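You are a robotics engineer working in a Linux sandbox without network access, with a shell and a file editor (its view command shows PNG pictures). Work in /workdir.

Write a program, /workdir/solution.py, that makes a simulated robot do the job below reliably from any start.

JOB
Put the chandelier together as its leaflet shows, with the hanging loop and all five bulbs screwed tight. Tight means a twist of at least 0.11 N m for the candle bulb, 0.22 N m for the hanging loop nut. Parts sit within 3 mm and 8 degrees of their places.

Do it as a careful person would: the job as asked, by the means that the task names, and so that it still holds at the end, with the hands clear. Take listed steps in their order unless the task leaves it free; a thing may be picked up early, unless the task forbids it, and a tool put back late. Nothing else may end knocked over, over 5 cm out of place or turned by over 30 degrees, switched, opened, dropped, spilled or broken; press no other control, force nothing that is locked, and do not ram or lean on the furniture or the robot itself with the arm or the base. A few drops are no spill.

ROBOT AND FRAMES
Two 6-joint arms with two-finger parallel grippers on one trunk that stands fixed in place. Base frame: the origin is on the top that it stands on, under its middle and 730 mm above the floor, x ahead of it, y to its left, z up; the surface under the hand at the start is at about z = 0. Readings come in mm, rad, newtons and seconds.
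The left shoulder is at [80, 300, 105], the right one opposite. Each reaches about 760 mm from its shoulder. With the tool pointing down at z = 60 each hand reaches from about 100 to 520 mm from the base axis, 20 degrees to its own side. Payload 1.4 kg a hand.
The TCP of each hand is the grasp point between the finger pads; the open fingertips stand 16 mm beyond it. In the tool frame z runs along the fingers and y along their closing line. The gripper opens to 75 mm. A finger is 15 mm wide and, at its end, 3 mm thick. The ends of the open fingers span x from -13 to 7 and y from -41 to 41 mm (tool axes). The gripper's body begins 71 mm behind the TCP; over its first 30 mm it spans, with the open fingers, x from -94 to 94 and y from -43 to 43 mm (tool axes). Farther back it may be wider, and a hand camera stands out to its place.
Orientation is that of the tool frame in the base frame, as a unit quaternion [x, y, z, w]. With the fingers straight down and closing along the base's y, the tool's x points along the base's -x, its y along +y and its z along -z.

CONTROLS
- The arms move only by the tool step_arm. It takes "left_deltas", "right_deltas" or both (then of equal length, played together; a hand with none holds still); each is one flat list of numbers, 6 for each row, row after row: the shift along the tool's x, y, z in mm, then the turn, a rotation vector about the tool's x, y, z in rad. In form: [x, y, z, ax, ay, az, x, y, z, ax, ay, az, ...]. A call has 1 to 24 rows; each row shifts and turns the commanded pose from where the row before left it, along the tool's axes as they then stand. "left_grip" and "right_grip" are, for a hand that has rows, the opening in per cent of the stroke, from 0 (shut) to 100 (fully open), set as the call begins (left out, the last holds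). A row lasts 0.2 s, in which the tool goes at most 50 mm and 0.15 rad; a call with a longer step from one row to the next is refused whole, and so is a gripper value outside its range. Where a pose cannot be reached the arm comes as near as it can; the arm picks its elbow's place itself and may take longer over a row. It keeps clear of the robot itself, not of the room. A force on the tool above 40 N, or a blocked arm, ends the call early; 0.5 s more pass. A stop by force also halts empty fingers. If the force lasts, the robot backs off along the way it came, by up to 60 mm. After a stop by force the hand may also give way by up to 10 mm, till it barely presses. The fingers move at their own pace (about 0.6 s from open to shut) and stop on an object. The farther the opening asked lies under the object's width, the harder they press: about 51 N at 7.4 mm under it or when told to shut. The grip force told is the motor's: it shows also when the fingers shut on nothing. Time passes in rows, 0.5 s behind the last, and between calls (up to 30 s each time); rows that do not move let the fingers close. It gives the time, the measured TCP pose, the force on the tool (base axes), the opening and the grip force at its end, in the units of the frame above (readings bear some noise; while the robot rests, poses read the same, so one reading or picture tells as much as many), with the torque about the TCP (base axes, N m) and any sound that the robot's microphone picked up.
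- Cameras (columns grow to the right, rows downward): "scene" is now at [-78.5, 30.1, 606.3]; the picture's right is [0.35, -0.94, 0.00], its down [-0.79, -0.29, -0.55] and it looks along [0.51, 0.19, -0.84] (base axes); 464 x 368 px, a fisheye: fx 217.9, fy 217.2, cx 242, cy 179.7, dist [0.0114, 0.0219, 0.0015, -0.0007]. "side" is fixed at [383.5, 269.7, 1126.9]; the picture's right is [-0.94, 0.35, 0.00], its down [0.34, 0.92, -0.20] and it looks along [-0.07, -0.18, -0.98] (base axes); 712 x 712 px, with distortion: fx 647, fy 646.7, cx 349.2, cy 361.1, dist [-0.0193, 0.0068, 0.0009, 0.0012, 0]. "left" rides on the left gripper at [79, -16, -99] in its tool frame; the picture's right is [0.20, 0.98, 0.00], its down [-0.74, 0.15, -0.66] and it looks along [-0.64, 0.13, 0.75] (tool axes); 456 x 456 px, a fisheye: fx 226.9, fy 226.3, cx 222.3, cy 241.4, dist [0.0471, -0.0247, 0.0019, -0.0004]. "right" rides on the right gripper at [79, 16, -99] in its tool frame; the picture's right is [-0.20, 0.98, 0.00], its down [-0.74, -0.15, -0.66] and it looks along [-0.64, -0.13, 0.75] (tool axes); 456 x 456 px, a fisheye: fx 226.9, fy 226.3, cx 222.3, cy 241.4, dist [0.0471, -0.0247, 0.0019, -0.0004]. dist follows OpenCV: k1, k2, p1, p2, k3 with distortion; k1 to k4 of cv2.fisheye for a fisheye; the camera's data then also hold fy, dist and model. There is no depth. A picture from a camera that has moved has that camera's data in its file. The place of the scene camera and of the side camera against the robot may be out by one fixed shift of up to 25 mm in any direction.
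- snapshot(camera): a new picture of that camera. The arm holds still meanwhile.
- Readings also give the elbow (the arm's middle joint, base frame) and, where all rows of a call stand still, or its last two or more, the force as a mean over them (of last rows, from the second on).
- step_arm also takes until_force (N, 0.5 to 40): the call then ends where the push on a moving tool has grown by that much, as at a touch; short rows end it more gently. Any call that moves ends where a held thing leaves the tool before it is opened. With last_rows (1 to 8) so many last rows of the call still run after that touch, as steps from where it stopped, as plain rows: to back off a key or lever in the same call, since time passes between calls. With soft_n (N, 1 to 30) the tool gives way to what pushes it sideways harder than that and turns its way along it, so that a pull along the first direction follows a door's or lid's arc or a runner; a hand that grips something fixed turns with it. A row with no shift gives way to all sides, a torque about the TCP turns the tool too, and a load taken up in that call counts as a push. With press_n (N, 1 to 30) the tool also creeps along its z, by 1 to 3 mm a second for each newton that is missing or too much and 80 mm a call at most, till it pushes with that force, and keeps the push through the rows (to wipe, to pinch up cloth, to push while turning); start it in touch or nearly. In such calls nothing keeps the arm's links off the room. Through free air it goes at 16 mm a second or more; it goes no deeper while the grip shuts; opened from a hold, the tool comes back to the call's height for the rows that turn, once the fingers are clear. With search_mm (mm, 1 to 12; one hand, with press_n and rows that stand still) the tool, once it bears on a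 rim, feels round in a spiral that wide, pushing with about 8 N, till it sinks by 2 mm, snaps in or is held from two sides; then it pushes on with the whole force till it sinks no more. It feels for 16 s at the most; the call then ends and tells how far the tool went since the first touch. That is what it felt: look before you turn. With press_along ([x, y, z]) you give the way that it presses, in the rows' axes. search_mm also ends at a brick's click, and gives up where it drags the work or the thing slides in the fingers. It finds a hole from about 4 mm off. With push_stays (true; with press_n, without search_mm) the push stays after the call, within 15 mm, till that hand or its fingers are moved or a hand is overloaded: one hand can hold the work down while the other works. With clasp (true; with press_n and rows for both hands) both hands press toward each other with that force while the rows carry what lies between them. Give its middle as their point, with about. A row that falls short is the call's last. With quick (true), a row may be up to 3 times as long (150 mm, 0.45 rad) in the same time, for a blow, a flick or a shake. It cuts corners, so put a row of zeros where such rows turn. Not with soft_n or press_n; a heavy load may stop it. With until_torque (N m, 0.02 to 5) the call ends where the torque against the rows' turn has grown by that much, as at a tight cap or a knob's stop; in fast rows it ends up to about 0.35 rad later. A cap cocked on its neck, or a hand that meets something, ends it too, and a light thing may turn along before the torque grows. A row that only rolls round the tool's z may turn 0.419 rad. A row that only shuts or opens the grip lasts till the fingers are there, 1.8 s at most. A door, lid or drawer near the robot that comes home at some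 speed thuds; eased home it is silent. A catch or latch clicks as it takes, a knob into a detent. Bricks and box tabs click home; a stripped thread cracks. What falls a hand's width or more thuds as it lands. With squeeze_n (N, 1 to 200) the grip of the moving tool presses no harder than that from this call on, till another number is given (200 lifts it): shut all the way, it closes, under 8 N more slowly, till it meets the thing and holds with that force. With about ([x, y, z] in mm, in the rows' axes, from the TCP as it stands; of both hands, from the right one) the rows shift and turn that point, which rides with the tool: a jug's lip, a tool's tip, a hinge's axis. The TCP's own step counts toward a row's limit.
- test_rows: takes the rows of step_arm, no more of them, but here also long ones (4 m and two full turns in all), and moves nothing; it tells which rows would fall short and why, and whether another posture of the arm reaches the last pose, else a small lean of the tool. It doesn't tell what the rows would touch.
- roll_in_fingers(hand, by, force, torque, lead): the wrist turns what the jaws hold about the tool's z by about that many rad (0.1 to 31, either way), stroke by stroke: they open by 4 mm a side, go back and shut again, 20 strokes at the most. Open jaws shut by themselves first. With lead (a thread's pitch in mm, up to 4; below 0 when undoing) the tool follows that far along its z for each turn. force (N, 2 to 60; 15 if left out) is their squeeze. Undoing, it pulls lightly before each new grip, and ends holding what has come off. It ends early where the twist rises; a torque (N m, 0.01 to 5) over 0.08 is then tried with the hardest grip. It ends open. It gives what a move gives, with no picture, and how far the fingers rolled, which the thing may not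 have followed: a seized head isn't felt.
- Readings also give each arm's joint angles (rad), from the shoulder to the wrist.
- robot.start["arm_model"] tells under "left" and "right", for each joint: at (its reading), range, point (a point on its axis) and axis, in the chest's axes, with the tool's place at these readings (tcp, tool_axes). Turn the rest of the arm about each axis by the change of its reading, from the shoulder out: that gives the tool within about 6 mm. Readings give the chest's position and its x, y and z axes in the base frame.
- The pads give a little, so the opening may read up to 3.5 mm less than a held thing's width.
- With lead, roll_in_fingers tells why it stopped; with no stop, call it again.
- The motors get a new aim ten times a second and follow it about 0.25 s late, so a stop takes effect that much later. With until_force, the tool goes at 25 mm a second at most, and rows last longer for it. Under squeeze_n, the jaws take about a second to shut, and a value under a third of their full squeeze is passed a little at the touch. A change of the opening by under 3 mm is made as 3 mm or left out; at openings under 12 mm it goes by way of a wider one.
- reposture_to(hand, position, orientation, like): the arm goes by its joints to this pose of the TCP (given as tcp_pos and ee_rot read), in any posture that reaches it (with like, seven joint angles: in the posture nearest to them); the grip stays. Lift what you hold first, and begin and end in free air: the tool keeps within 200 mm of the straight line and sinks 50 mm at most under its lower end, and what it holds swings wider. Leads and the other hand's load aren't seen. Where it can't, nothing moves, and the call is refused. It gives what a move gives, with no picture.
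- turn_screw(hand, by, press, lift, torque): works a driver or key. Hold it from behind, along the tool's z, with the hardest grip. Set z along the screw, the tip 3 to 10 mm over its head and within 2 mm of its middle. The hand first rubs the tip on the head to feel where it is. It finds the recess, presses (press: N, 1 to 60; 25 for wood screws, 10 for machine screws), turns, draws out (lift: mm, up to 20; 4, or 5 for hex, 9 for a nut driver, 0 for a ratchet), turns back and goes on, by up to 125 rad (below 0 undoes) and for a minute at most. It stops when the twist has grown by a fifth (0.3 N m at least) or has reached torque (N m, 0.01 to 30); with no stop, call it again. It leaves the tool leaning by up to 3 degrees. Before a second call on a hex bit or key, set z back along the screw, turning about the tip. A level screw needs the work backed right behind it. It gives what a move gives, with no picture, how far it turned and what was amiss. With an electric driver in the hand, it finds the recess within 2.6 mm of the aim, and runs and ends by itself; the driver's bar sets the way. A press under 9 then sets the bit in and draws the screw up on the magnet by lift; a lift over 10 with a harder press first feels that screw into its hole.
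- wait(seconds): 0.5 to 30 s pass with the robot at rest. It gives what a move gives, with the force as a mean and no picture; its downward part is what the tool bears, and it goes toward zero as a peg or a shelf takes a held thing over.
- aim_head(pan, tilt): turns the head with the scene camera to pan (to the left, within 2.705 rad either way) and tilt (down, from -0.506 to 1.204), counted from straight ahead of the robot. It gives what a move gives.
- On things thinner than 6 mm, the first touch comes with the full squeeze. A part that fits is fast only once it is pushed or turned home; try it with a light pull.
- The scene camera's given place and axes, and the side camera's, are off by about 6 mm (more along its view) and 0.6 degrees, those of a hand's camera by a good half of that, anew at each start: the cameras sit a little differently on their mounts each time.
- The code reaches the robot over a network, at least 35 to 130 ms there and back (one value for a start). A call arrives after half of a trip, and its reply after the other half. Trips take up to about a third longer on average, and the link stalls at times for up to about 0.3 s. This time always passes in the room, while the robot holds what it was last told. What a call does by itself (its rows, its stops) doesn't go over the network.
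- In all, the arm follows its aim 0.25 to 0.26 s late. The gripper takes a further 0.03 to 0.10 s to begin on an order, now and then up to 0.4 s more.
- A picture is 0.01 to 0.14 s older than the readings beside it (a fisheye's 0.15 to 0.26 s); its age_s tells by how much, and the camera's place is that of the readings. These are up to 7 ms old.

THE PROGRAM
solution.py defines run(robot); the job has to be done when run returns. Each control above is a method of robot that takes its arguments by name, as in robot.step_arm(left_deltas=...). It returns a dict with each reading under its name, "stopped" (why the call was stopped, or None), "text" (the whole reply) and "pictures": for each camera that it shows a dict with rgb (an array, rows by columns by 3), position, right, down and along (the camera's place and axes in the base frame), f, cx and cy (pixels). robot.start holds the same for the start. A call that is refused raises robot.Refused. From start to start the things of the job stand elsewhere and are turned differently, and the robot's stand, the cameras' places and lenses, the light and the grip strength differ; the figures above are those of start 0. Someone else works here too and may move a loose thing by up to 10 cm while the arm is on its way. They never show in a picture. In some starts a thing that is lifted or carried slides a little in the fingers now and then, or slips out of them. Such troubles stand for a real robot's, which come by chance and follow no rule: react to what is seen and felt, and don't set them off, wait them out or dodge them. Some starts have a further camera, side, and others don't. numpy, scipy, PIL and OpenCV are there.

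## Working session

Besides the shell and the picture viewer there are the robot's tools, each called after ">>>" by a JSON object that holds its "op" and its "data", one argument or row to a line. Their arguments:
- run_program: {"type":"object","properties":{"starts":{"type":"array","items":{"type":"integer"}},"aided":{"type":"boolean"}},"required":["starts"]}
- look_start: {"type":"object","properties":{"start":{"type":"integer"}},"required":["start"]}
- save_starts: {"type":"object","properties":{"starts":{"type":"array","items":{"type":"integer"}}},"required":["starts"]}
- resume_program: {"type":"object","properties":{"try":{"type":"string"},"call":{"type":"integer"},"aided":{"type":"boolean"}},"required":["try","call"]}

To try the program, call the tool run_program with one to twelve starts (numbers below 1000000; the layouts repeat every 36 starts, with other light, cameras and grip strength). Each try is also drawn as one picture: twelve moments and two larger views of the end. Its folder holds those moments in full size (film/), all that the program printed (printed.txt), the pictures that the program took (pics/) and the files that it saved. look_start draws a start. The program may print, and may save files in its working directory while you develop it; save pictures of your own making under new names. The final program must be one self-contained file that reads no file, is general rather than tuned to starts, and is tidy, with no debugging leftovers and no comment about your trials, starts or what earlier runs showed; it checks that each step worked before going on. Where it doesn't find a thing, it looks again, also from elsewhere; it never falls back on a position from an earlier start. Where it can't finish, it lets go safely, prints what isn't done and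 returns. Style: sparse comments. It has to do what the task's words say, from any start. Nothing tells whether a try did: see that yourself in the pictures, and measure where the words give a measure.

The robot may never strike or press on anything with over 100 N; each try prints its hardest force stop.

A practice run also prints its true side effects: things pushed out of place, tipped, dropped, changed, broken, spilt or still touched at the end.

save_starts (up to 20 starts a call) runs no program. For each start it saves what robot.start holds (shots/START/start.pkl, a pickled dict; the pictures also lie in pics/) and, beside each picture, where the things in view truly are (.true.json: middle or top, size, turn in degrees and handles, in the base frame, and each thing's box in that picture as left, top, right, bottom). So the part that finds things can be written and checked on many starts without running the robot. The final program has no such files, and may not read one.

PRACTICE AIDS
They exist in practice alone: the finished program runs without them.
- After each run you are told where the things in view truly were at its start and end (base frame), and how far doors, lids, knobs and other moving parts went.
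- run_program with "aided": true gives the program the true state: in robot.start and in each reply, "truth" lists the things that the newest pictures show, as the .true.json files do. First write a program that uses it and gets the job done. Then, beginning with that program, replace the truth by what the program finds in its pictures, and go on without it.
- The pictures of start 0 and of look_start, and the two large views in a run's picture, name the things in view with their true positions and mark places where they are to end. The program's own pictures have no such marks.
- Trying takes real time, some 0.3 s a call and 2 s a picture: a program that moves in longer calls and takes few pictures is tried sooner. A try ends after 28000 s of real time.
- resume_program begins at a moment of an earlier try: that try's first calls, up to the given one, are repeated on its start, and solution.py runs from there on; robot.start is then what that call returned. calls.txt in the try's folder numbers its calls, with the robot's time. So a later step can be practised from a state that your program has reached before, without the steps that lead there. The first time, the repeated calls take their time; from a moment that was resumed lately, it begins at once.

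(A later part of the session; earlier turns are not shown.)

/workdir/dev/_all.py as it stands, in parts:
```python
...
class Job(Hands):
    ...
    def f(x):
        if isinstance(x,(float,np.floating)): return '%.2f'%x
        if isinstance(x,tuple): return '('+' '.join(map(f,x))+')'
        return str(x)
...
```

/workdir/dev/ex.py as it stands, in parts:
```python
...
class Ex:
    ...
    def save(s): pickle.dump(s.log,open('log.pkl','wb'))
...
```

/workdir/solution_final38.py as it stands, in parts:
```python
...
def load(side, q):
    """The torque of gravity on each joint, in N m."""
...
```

>>> {"op": "run_program", "data": {
  "starts": [92,93,94,95,96,97]
}}

```text
start 92: the program ran to its end; ended at 2585 s after 1658 calls; force stops 0; side effects: none; picture: runs/039_start92/film.png
truly, at the start (base frame, mm): chandelier frame middle [397.0, 90.0, 115.0], turned -90.0 degrees; brass drip cup middle [485.0, 465.0, 27.0], turned -90.0 degrees; candle sleeve middle [258.0, 397.0, 40.0], turned -100.0 degrees; brass drip cup middle [485.0, 380.0, 27.0], turned -90.0 degrees; candle sleeve middle [249.0, 461.0, 40.0], turned -139.0 degrees; brass drip cup middle [485.0, 295.0, 27.0], turned -90.0 degrees; candle sleeve middle [266.0, 336.0, 40.0], turned 119.0 degrees; brass drip cup middle [400.0, 465.0, 27.0], turned -90.0 degrees; candle sleeve middle [197.0, 139.0, 40.0], turned 69.0 degrees; brass drip cup middle [400.0, 380.0, 27.0], turned -90.0 degrees; candle sleeve middle [181.0, 406.0, 28.0], turned -38.0 degrees; brass column foot middle [234.0, -349.0, 15.0], turned 2.0 degrees; wooden column vase middle [544.0, -352.0, 25.0], turned -23.0 degrees; green column ball middle [240.0, -270.0, 29.0], turned -118.0 degrees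; brass column neck middle [548.0, -255.0, 14.0], turned -134.0 degrees; candle bulb middle [495.0, -84.0, 29.0], turned 104.0 degrees
truly, at the end (base frame, mm): chandelier frame middle [401.0, 77.0, 115.0], turned -100.0 degrees; brass drip cup middle [407.0, -42.0, 99.0], turned -169.0 degrees; candle sleeve middle [447.0, 186.0, 123.0], turned -150.0 degrees; brass drip cup middle [448.0, 186.0, 99.0], turned -117.0 degrees; candle sleeve middle [510.0, 57.0, 123.0], turned 141.0 degrees; brass drip cup middle [510.0, 58.0, 99.0], turned -124.0 degrees; candle sleeve middle [281.0, 25.0, 123.0], turned 52.0 degrees; brass drip cup middle [306.0, 166.0, 99.0], turned -148.0 degrees; candle sleeve middle [407.0, -42.0, 123.0], turned 11.0 degrees; brass drip cup middle [280.0, 25.0, 99.0], turned -158.0 degrees; candle sleeve middle [305.0, 167.0, 123.0], turned -136.0 degrees; brass column foot middle [390.0, 79.0, 95.0], turned -55.0 degrees; wooden column vase middle [390.0, 79.0, 128.0], turned -41.0 degrees; green column ball middle [390.0, 79.0, 170.0], turned -49.0 degrees; brass column neck middle [390.0, 78.0, 194.0], turned -103.0 degrees; candle bulb middle [280.0, 26.0, 184.0], turned -100.0 degrees
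foot: the grip missed
The chandelier is put together.

start 93: the program ran to its end; ended at 2493 s after 1573 calls; force stops 0; side effects: none; picture: runs/039_start93/film.png
truly, at the start (base frame, mm): chandelier frame middle [397.0, 90.0, 115.0], turned -90.0 degrees; brass drip cup middle [485.0, 465.0, 27.0], turned -90.0 degrees; candle sleeve middle [462.0, 524.0, 28.0], turned -67.0 degrees; brass drip cup middle [485.0, 380.0, 27.0], turned -90.0 degrees; candle sleeve middle [219.0, 185.0, 40.0], turned 178.0 degrees; brass drip cup middle [485.0, 295.0, 27.0], turned -90.0 degrees; candle sleeve middle [288.0, 487.0, 40.0], turned -73.0 degrees; brass drip cup middle [400.0, 465.0, 27.0], turned -90.0 degrees; candle sleeve middle [196.0, 234.0, 40.0], turned 78.0 degrees; brass drip cup middle [400.0, 380.0, 27.0], turned -90.0 degrees; candle sleeve middle [149.0, 146.0, 12.0], turned 103.0 degrees; brass column foot middle [325.0, -125.0, 20.0], turned -90.0 degrees; wooden column vase middle [322.0, -376.0, 25.0], turned -61.0 degrees; green column ball middle [489.0, -352.0, 17.0], turned -20.0 degrees; brass column neck middle [158.0, -138.0, 8.0], turned 128.0 degrees; candle bulb middle [403.0, -296.0, 29.0], turned -6.0 degrees
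truly, at the end (base frame, mm): chandelier frame middle [395.0, 89.0, 115.0], turned -93.0 degrees; brass drip cup middle [415.0, -29.0, 99.0], turned -163.0 degrees; candle sleeve middle [505.0, 83.0, 123.0], turned -134.0 degrees; brass drip cup middle [506.0, 83.0, 99.0], turned -134.0 degrees; candle sleeve middle [415.0, -29.0, 123.0], turned -163.0 degrees; brass drip cup middle [427.0, 203.0, 99.0], turned -102.0 degrees; candle sleeve middle [428.0, 203.0, 123.0], turned -124.0 degrees; brass drip cup middle [280.0, 24.0, 99.0], turned -164.0 degrees; candle sleeve middle [289.0, 167.0, 123.0], turned 54.0 degrees; brass drip cup middle [289.0, 167.0, 99.0], turned -118.0 degrees; candle sleeve middle [281.0, 23.0, 123.0], turned -143.0 degrees; brass column foot middle [384.0, 89.0, 95.0], turned -72.0 degrees; wooden column vase middle [384.0, 89.0, 128.0], turned -9.0 degrees; green column ball middle [384.0, 89.0, 170.0], turned -46.0 degrees; brass column neck middle [384.0, 89.0, 194.0], turned -148.0 degrees; candle bulb middle [289.0, 167.0, 184.0], turned -24.0 degrees
sleeve: stopped in row 7 (left hand): the held thing left the tool; the commanded pose is now the measured one
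The chandelier is put together.

start 94: the program ran to its end; ended at 2512 s after 1611 calls; force stops 0; side effects: none; picture: runs/039_start94/film.png
truly, at the start (base frame, mm): chandelier frame middle [393.0, -45.0, 115.0], turned -94.0 degrees; brass drip cup middle [485.0, 365.0, 27.0], turned -90.0 degrees; candle sleeve middle [139.0, 410.0, 12.0], turned -144.0 degrees; brass drip cup middle [485.0, 280.0, 27.0], turned -90.0 degrees; candle sleeve middle [350.0, 136.0, 40.0], turned -64.0 degrees; brass drip cup middle [485.0, 195.0, 27.0], turned -90.0 degrees; candle sleeve middle [202.0, -5.0, 40.0], turned -58.0 degrees; brass drip cup middle [400.0, 365.0, 27.0], turned -90.0 degrees; candle sleeve middle [444.0, 424.0, 28.0], turned 137.0 degrees; brass drip cup middle [400.0, 280.0, 27.0], turned -90.0 degrees; candle sleeve middle [153.0, 46.0, 12.0], turned -90.0 degrees; brass column foot middle [160.0, -331.0, 8.0], turned 140.0 degrees; wooden column vase middle [526.0, -458.0, 25.0], turned -46.0 degrees; green column ball middle [407.0, -399.0, 29.0], turned -20.0 degrees; brass column neck middle [305.0, -353.0, 20.0], turned -67.0 degrees; candle bulb middle [259.0, -473.0, 17.0], turned -156.0 degrees
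truly, at the end (base frame, mm): chandelier frame middle [390.0, -44.0, 115.0], turned -95.0 degrees; brass drip cup middle [428.0, 69.0, 99.0], turned -142.0 degrees; candle sleeve middle [273.0, -105.0, 123.0], turned -111.0 degrees; brass drip cup middle [405.0, -162.0, 99.0], turned -143.0 degrees; candle sleeve middle [405.0, -162.0, 123.0], turned -88.0 degrees; brass drip cup middle [287.0, 38.0, 99.0], turned -131.0 degrees; candle sleeve middle [500.0, -55.0, 123.0], turned -88.0 degrees; brass drip cup middle [500.0, -55.0, 99.0], turned -146.0 degrees; candle sleeve middle [428.0, 69.0, 123.0], turned 84.0 degrees; brass drip cup middle [274.0, -105.0, 99.0], turned -154.0 degrees; candle sleeve middle [287.0, 38.0, 123.0], turned -32.0 degrees; brass column foot middle [378.0, -43.0, 95.0], turned 178.0 degrees; wooden column vase middle [379.0, -43.0, 128.0], turned 74.0 degrees; green column ball middle [378.0, -43.0, 170.0], turned 29.0 degrees; brass column neck middle [378.0, -43.0, 194.0], turned -52.0 degrees; candle bulb middle [287.0, 38.0, 184.0], turned -70.0 degrees
neck: the neck doesn't lie as it seemed to
The chandelier is put together.

start 95: the program ran to its end; ended at 2890 s after 1764 calls; force stops 0; side effects: none; picture: runs/039_start95/film.png
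truly, at the start (base frame, mm): chandelier frame middle [397.0, 90.0, 115.0], turned -90.0 degrees; brass drip cup middle [485.0, 465.0, 27.0], turned -90.0 degrees; candle sleeve middle [248.0, 281.0, 40.0], turned -103.0 degrees; brass drip cup middle [485.0, 380.0, 27.0], turned -90.0 degrees; candle sleeve middle [270.0, 397.0, 40.0], turned -64.0 degrees; brass drip cup middle [485.0, 295.0, 27.0], turned -90.0 degrees; candle sleeve middle [388.0, 306.0, 40.0], turned 19.0 degrees; brass drip cup middle [400.0, 465.0, 27.0], turned -90.0 degrees; candle sleeve middle [218.0, 118.0, 40.0], turned -108.0 degrees; brass drip cup middle [400.0, 380.0, 27.0], turned -90.0 degrees; candle sleeve middle [154.0, 339.0, 12.0], turned -95.0 degrees; brass column foot middle [486.0, -371.0, 8.0], turned 33.0 degrees; wooden column vase middle [226.0, -312.0, 37.0], turned 83.0 degrees; green column ball middle [165.0, -62.0, 17.0], turned 130.0 degrees; brass column neck middle [244.0, -250.0, 20.0], turned -91.0 degrees; candle bulb middle [578.0, -292.0, 17.0], turned -45.0 degrees
truly, at the end (base frame, mm): chandelier frame middle [401.0, 97.0, 115.0], turned -96.0 degrees; brass drip cup middle [438.0, 210.0, 99.0], turned -128.0 degrees; candle sleeve middle [284.0, 36.0, 123.0], turned -177.0 degrees; brass drip cup middle [510.0, 86.0, 99.0], turned -137.0 degrees; candle sleeve middle [438.0, 209.0, 123.0], turned -110.0 degrees; brass drip cup middle [415.0, -21.0, 99.0], turned -142.0 degrees; candle sleeve middle [511.0, 86.0, 123.0], turned -1.0 degrees; brass drip cup middle [298.0, 178.0, 99.0], turned -154.0 degrees; candle sleeve middle [415.0, -21.0, 123.0], turned -160.0 degrees; brass drip cup middle [284.0, 37.0, 99.0], turned -157.0 degrees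; candle sleeve middle [298.0, 178.0, 123.0], turned -136.0 degrees; brass column foot middle [390.0, 98.0, 95.0], turned 66.0 degrees; wooden column vase middle [390.0, 98.0, 128.0], turned 79.0 degrees; green column ball middle [389.0, 98.0, 170.0], turned -117.0 degrees; brass column neck middle [389.0, 98.0, 194.0], turned -11.0 degrees; candle bulb middle [298.0, 179.0, 184.0], turned -47.0 degrees
bulb: the bulb doesn't lie as it seemed to
bulb: the bulb doesn't lie as it seemed to
bulb: the bulb doesn't lie as it seemed to
bulb: the bulb doesn't lie as it seemed to
The chandelier is put together.

start 96: the program ran to its end; ended at 2378 s after 1531 calls; force stops 0; side effects: none; picture: runs/039_start96/film.png
truly, at the start (base frame, mm): chandelier frame middle [397.0, 90.0, 115.0], turned -90.0 degrees; brass drip cup middle [485.0, 465.0, 27.0], turned -90.0 degrees; candle sleeve middle [293.0, 402.0, 40.0], turned -51.0 degrees; brass drip cup middle [485.0, 380.0, 27.0], turned -90.0 degrees; candle sleeve middle [401.0, 319.0, 40.0], turned 82.0 degrees; brass drip cup middle [485.0, 295.0, 27.0], turned -90.0 degrees; candle sleeve middle [312.0, 255.0, 40.0], turned -17.0 degrees; brass drip cup middle [400.0, 465.0, 27.0], turned -90.0 degrees; candle sleeve middle [159.0, 210.0, 12.0], turned 91.0 degrees; brass drip cup middle [400.0, 380.0, 27.0], turned -90.0 degrees; candle sleeve middle [156.0, 339.0, 12.0], turned -86.0 degrees; brass column foot middle [408.0, -310.0, 20.0], turned 105.0 degrees; wooden column vase middle [529.0, -368.0, 25.0], turned 143.0 degrees; green column ball middle [161.0, -117.0, 17.0], turned -50.0 degrees; brass column neck middle [350.0, -239.0, 20.0], turned 175.0 degrees; candle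 bulb middle [250.0, -102.0, 29.0], turned -34.0 degrees
truly, at the end (base frame, mm): chandelier frame middle [399.0, 71.0, 115.0], turned -101.0 degrees; brass drip cup middle [446.0, 180.0, 99.0], turned -131.0 degrees; candle sleeve middle [403.0, -48.0, 123.0], turned -109.0 degrees; brass drip cup middle [507.0, 51.0, 99.0], turned -148.0 degrees; candle sleeve middle [446.0, 180.0, 123.0], turned 62.0 degrees; brass drip cup middle [403.0, -47.0, 99.0], turned -139.0 degrees; candle sleeve middle [507.0, 51.0, 123.0], turned -42.0 degrees; brass drip cup middle [303.0, 162.0, 99.0], turned -150.0 degrees; candle sleeve middle [304.0, 162.0, 123.0], turned -154.0 degrees; brass drip cup middle [277.0, 21.0, 99.0], turned 170.0 degrees; candle sleeve middle [277.0, 21.0, 123.0], turned 179.0 degrees; brass column foot middle [387.0, 74.0, 95.0], turned 87.0 degrees; wooden column vase middle [387.0, 74.0, 128.0], turned 165.0 degrees; green column ball middle [387.0, 73.0, 170.0], turned 52.0 degrees; brass column neck middle [388.0, 73.0, 194.0], turned 173.0 degrees; candle bulb middle [446.0, 181.0, 184.0], turned -3.0 degrees
The chandelier is put together.

start 97: the program ran to its end; ended at 2526 s after 1650 calls; force stops 0; side effects: none; picture: runs/039_start97/film.png
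truly, at the start (base frame, mm): chandelier frame middle [390.0, 60.0, 115.0], turned -94.0 degrees; brass drip cup middle [506.0, 427.0, 27.0], turned -94.0 degrees; candle sleeve middle [148.0, 218.0, 12.0], turned 87.0 degrees; brass drip cup middle [500.0, 342.0, 27.0], turned -94.0 degrees; candle sleeve middle [229.0, 169.0, 40.0], turned -173.0 degrees; brass drip cup middle [493.0, 258.0, 27.0], turned -94.0 degrees; candle sleeve middle [352.0, 293.0, 40.0], turned 153.0 degrees; brass drip cup middle [421.0, 434.0, 27.0], turned -94.0 degrees; candle sleeve middle [302.0, 366.0, 40.0], turned 71.0 degrees; brass drip cup middle [415.0, 349.0, 27.0], turned -94.0 degrees; candle sleeve middle [222.0, 447.0, 40.0], turned 116.0 degrees; brass column foot middle [498.0, -279.0, 20.0], turned 4.0 degrees; wooden column vase middle [433.0, -118.0, 37.0], turned -3.0 degrees; green column ball middle [395.0, -246.0, 29.0], turned -9.0 degrees; brass column neck middle [276.0, -106.0, 20.0], turned 17.0 degrees; candle bulb middle [500.0, -120.0, 28.0], turned 119.0 degrees
truly, at the end (base frame, mm): chandelier frame middle [398.0, 45.0, 115.0], turned -101.0 degrees; brass drip cup middle [402.0, -74.0, 99.0], turned -170.0 degrees; candle sleeve middle [276.0, -5.0, 123.0], turned 49.0 degrees; brass drip cup middle [446.0, 153.0, 99.0], turned -123.0 degrees; candle sleeve middle [402.0, -74.0, 123.0], turned 139.0 degrees; brass drip cup middle [304.0, 136.0, 99.0], turned -119.0 degrees; candle sleeve middle [446.0, 153.0, 123.0], turned 131.0 degrees; brass drip cup middle [276.0, -4.0, 99.0], turned -163.0 degrees; candle sleeve middle [506.0, 23.0, 123.0], turned 22.0 degrees; brass drip cup middle [506.0, 23.0, 99.0], turned -141.0 degrees; candle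 sleeve middle [304.0, 136.0, 123.0], turned 36.0 degrees; brass column foot middle [387.0, 48.0, 95.0], turned -12.0 degrees; wooden column vase middle [387.0, 47.0, 128.0], turned 174.0 degrees; green column ball middle [387.0, 47.0, 170.0], turned -27.0 degrees; brass column neck middle [387.0, 47.0, 194.0], turned 48.0 degrees; candle bulb middle [276.0, -4.0, 184.0], turned 40.0 degrees
vase: the vase doesn't lie as it seemed to
bulb: the fingers don't get to it
The chandelier is put together.
```

```bash
cd /workdir && cmp solution.py runs/039_start97/solution.py && cmp solution.py runs/038_start86/solution.py && echo same; python3 -c "
from PIL import Image
import glob
o=Image.new('RGB',(1500,1000))
for k,s in enumerate(range(92,98)):
    im=Image.open(sorted(glob.glob(f'runs/039_start{s}/film/11_*'))[0])
    w,h=im.size
    o.paste(im.crop((int(w*.15),int(h*.02),int(w*.77),int(h*.02+w*.6))).resize((500,500),Image.LANCZOS),(k%3*500,k//3*500))
o.save('view/a.png')"; grep -n -i "stop\|left the" runs/039_start93/calls.txt | cut -c1-200 | head -20
```

```text
same
```

View /workdir/view/a.png

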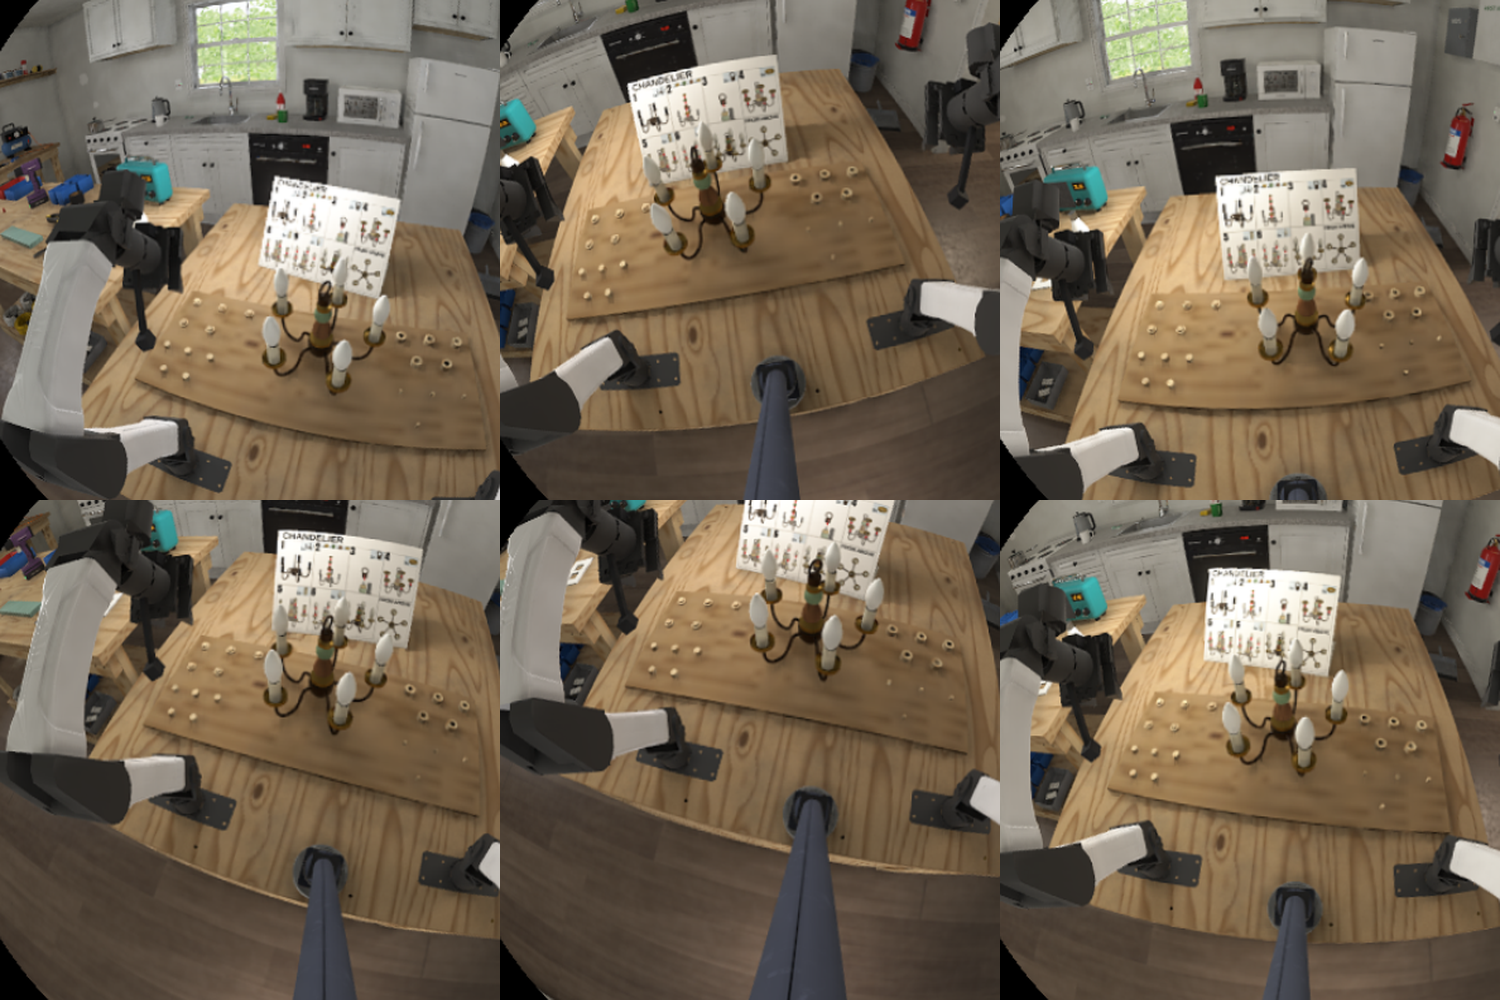

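```bash
cd /workdir && python3 - <<'E'
import json,glob,re,numpy as np
fs=sorted(glob.glob('runs/039_start95/pics/*.json'),key=lambda f:int(f.split('/')[-1].split('_')[0]))
P=[(int(f.split('/')[-1].split('_')[0]),f.split('_')[-1][:-5],json.load(open(f))) for f in fs]
print(len(P),P[5][2].keys())
# stock takings: runs of left pictures far to the left
idx=[k for k,(n,s,d) in enumerate(P) if s=='right' and d['position'][1]<-400 and d['position'][2]>230]
last=-99
for k in idx:
    if k-last>10: print('stock near',k,P[k][0])
    last=k
E
```

```text
815 dict_keys(['position', 'right', 'down', 'along', 'f', 'cx', 'cy', 'fy', 'dist', 'model', 'age_s'])
stock near 26 65
stock near 637 1414
stock near 660 1469
stock near 683 1521
stock near 707 1578
```

```bash
cd /workdir && python3 - <<'E'
import json,glob,re,numpy as np
from PIL import Image,ImageDraw
fs=sorted(glob.glob('runs/039_start95/pics/*.json'),key=lambda f:int(f.split('/')[-1].split('_')[0]))
sel=[f for f in fs[615:722] if json.load(open(f))['position'][2]<215]
print([(f.split('/')[-1],np.round(json.load(open(f))['position']).tolist()) for f in sel])
o=Image.new('RGB',(456*3,456*2))
for k,f in enumerate(sel[:6]):
    im=Image.open(f[:-5]+'.png').convert('RGB'); ImageDraw.Draw(im).text((5,5),f.split('/')[-1],fill=(255,255,0)); o.paste(im,(k%3*456,k//3*456))
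o.save('view/a.png')
E
```

```text
[('1359_left.json', [349.0, 101.0, 186.0]), ('1362_left.json', [338.0, 117.0, 186.0]), ('1366_right.json', [408.0, -198.0, 145.0]), ('1426_right.json', [378.0, -20.0, 190.0]), ('1478_right.json', [354.0, -193.0, 150.0]), ('1532_right.json', [358.0, -16.0, 178.0]), ('1589_right.json', [367.0, -169.0, 175.0]), ('1591_right.json', [379.0, -167.0, 150.0]), ('1593_right.json', [384.0, -170.0, 134.0]), ('1595_right.json', [381.0, -167.0, 136.0]), ('1597_right.json', [380.0, -165.0, 137.0]), ('1600_right.json', [382.0, -168.0, 174.0]), ('1604_right.json', [277.0, -113.0, 164.0]), ('1607_right.json', [276.0, -109.0, 154.0])]
```

View /workdir/view/a.png

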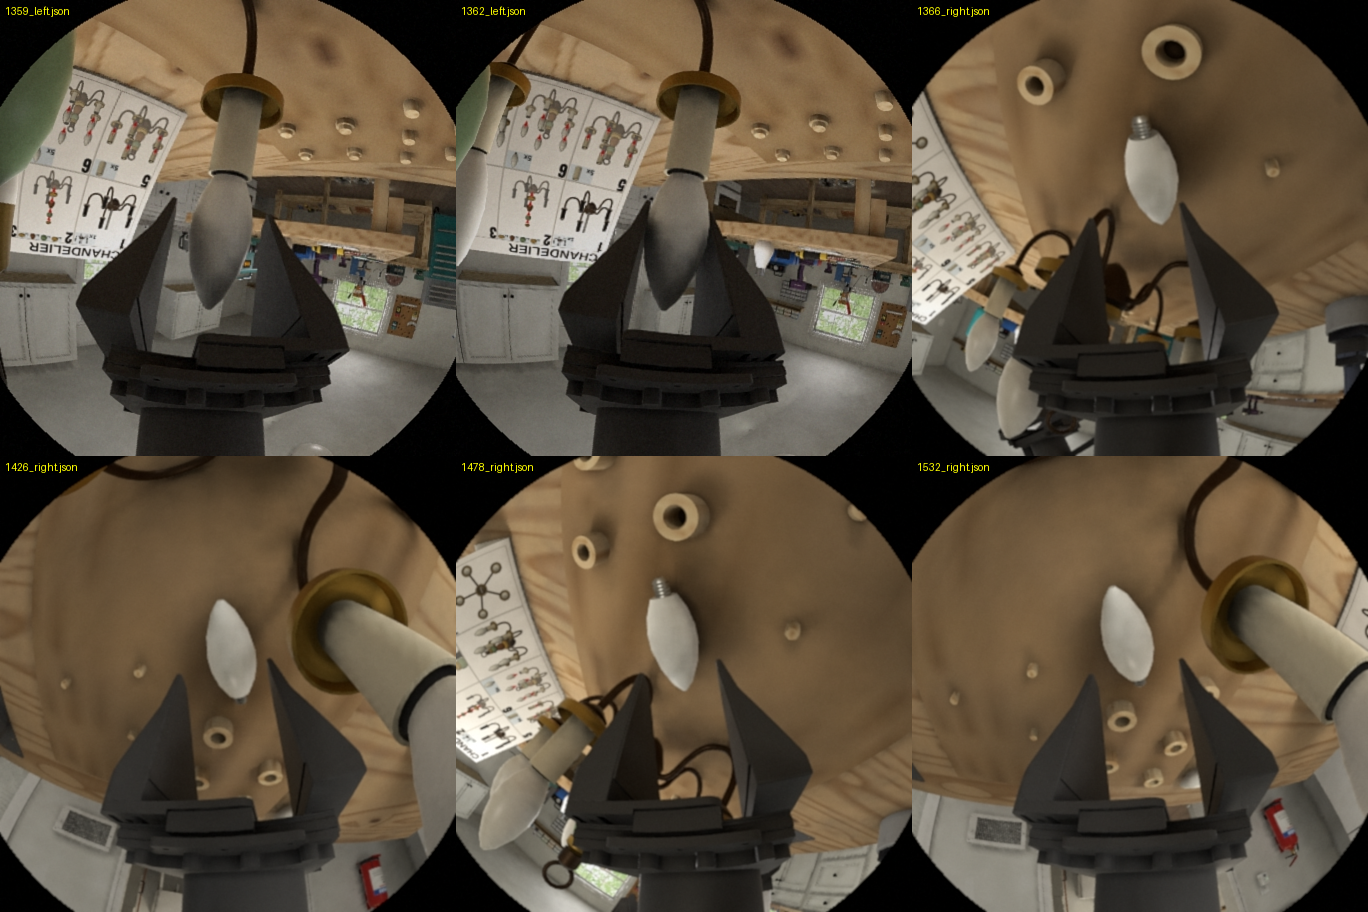

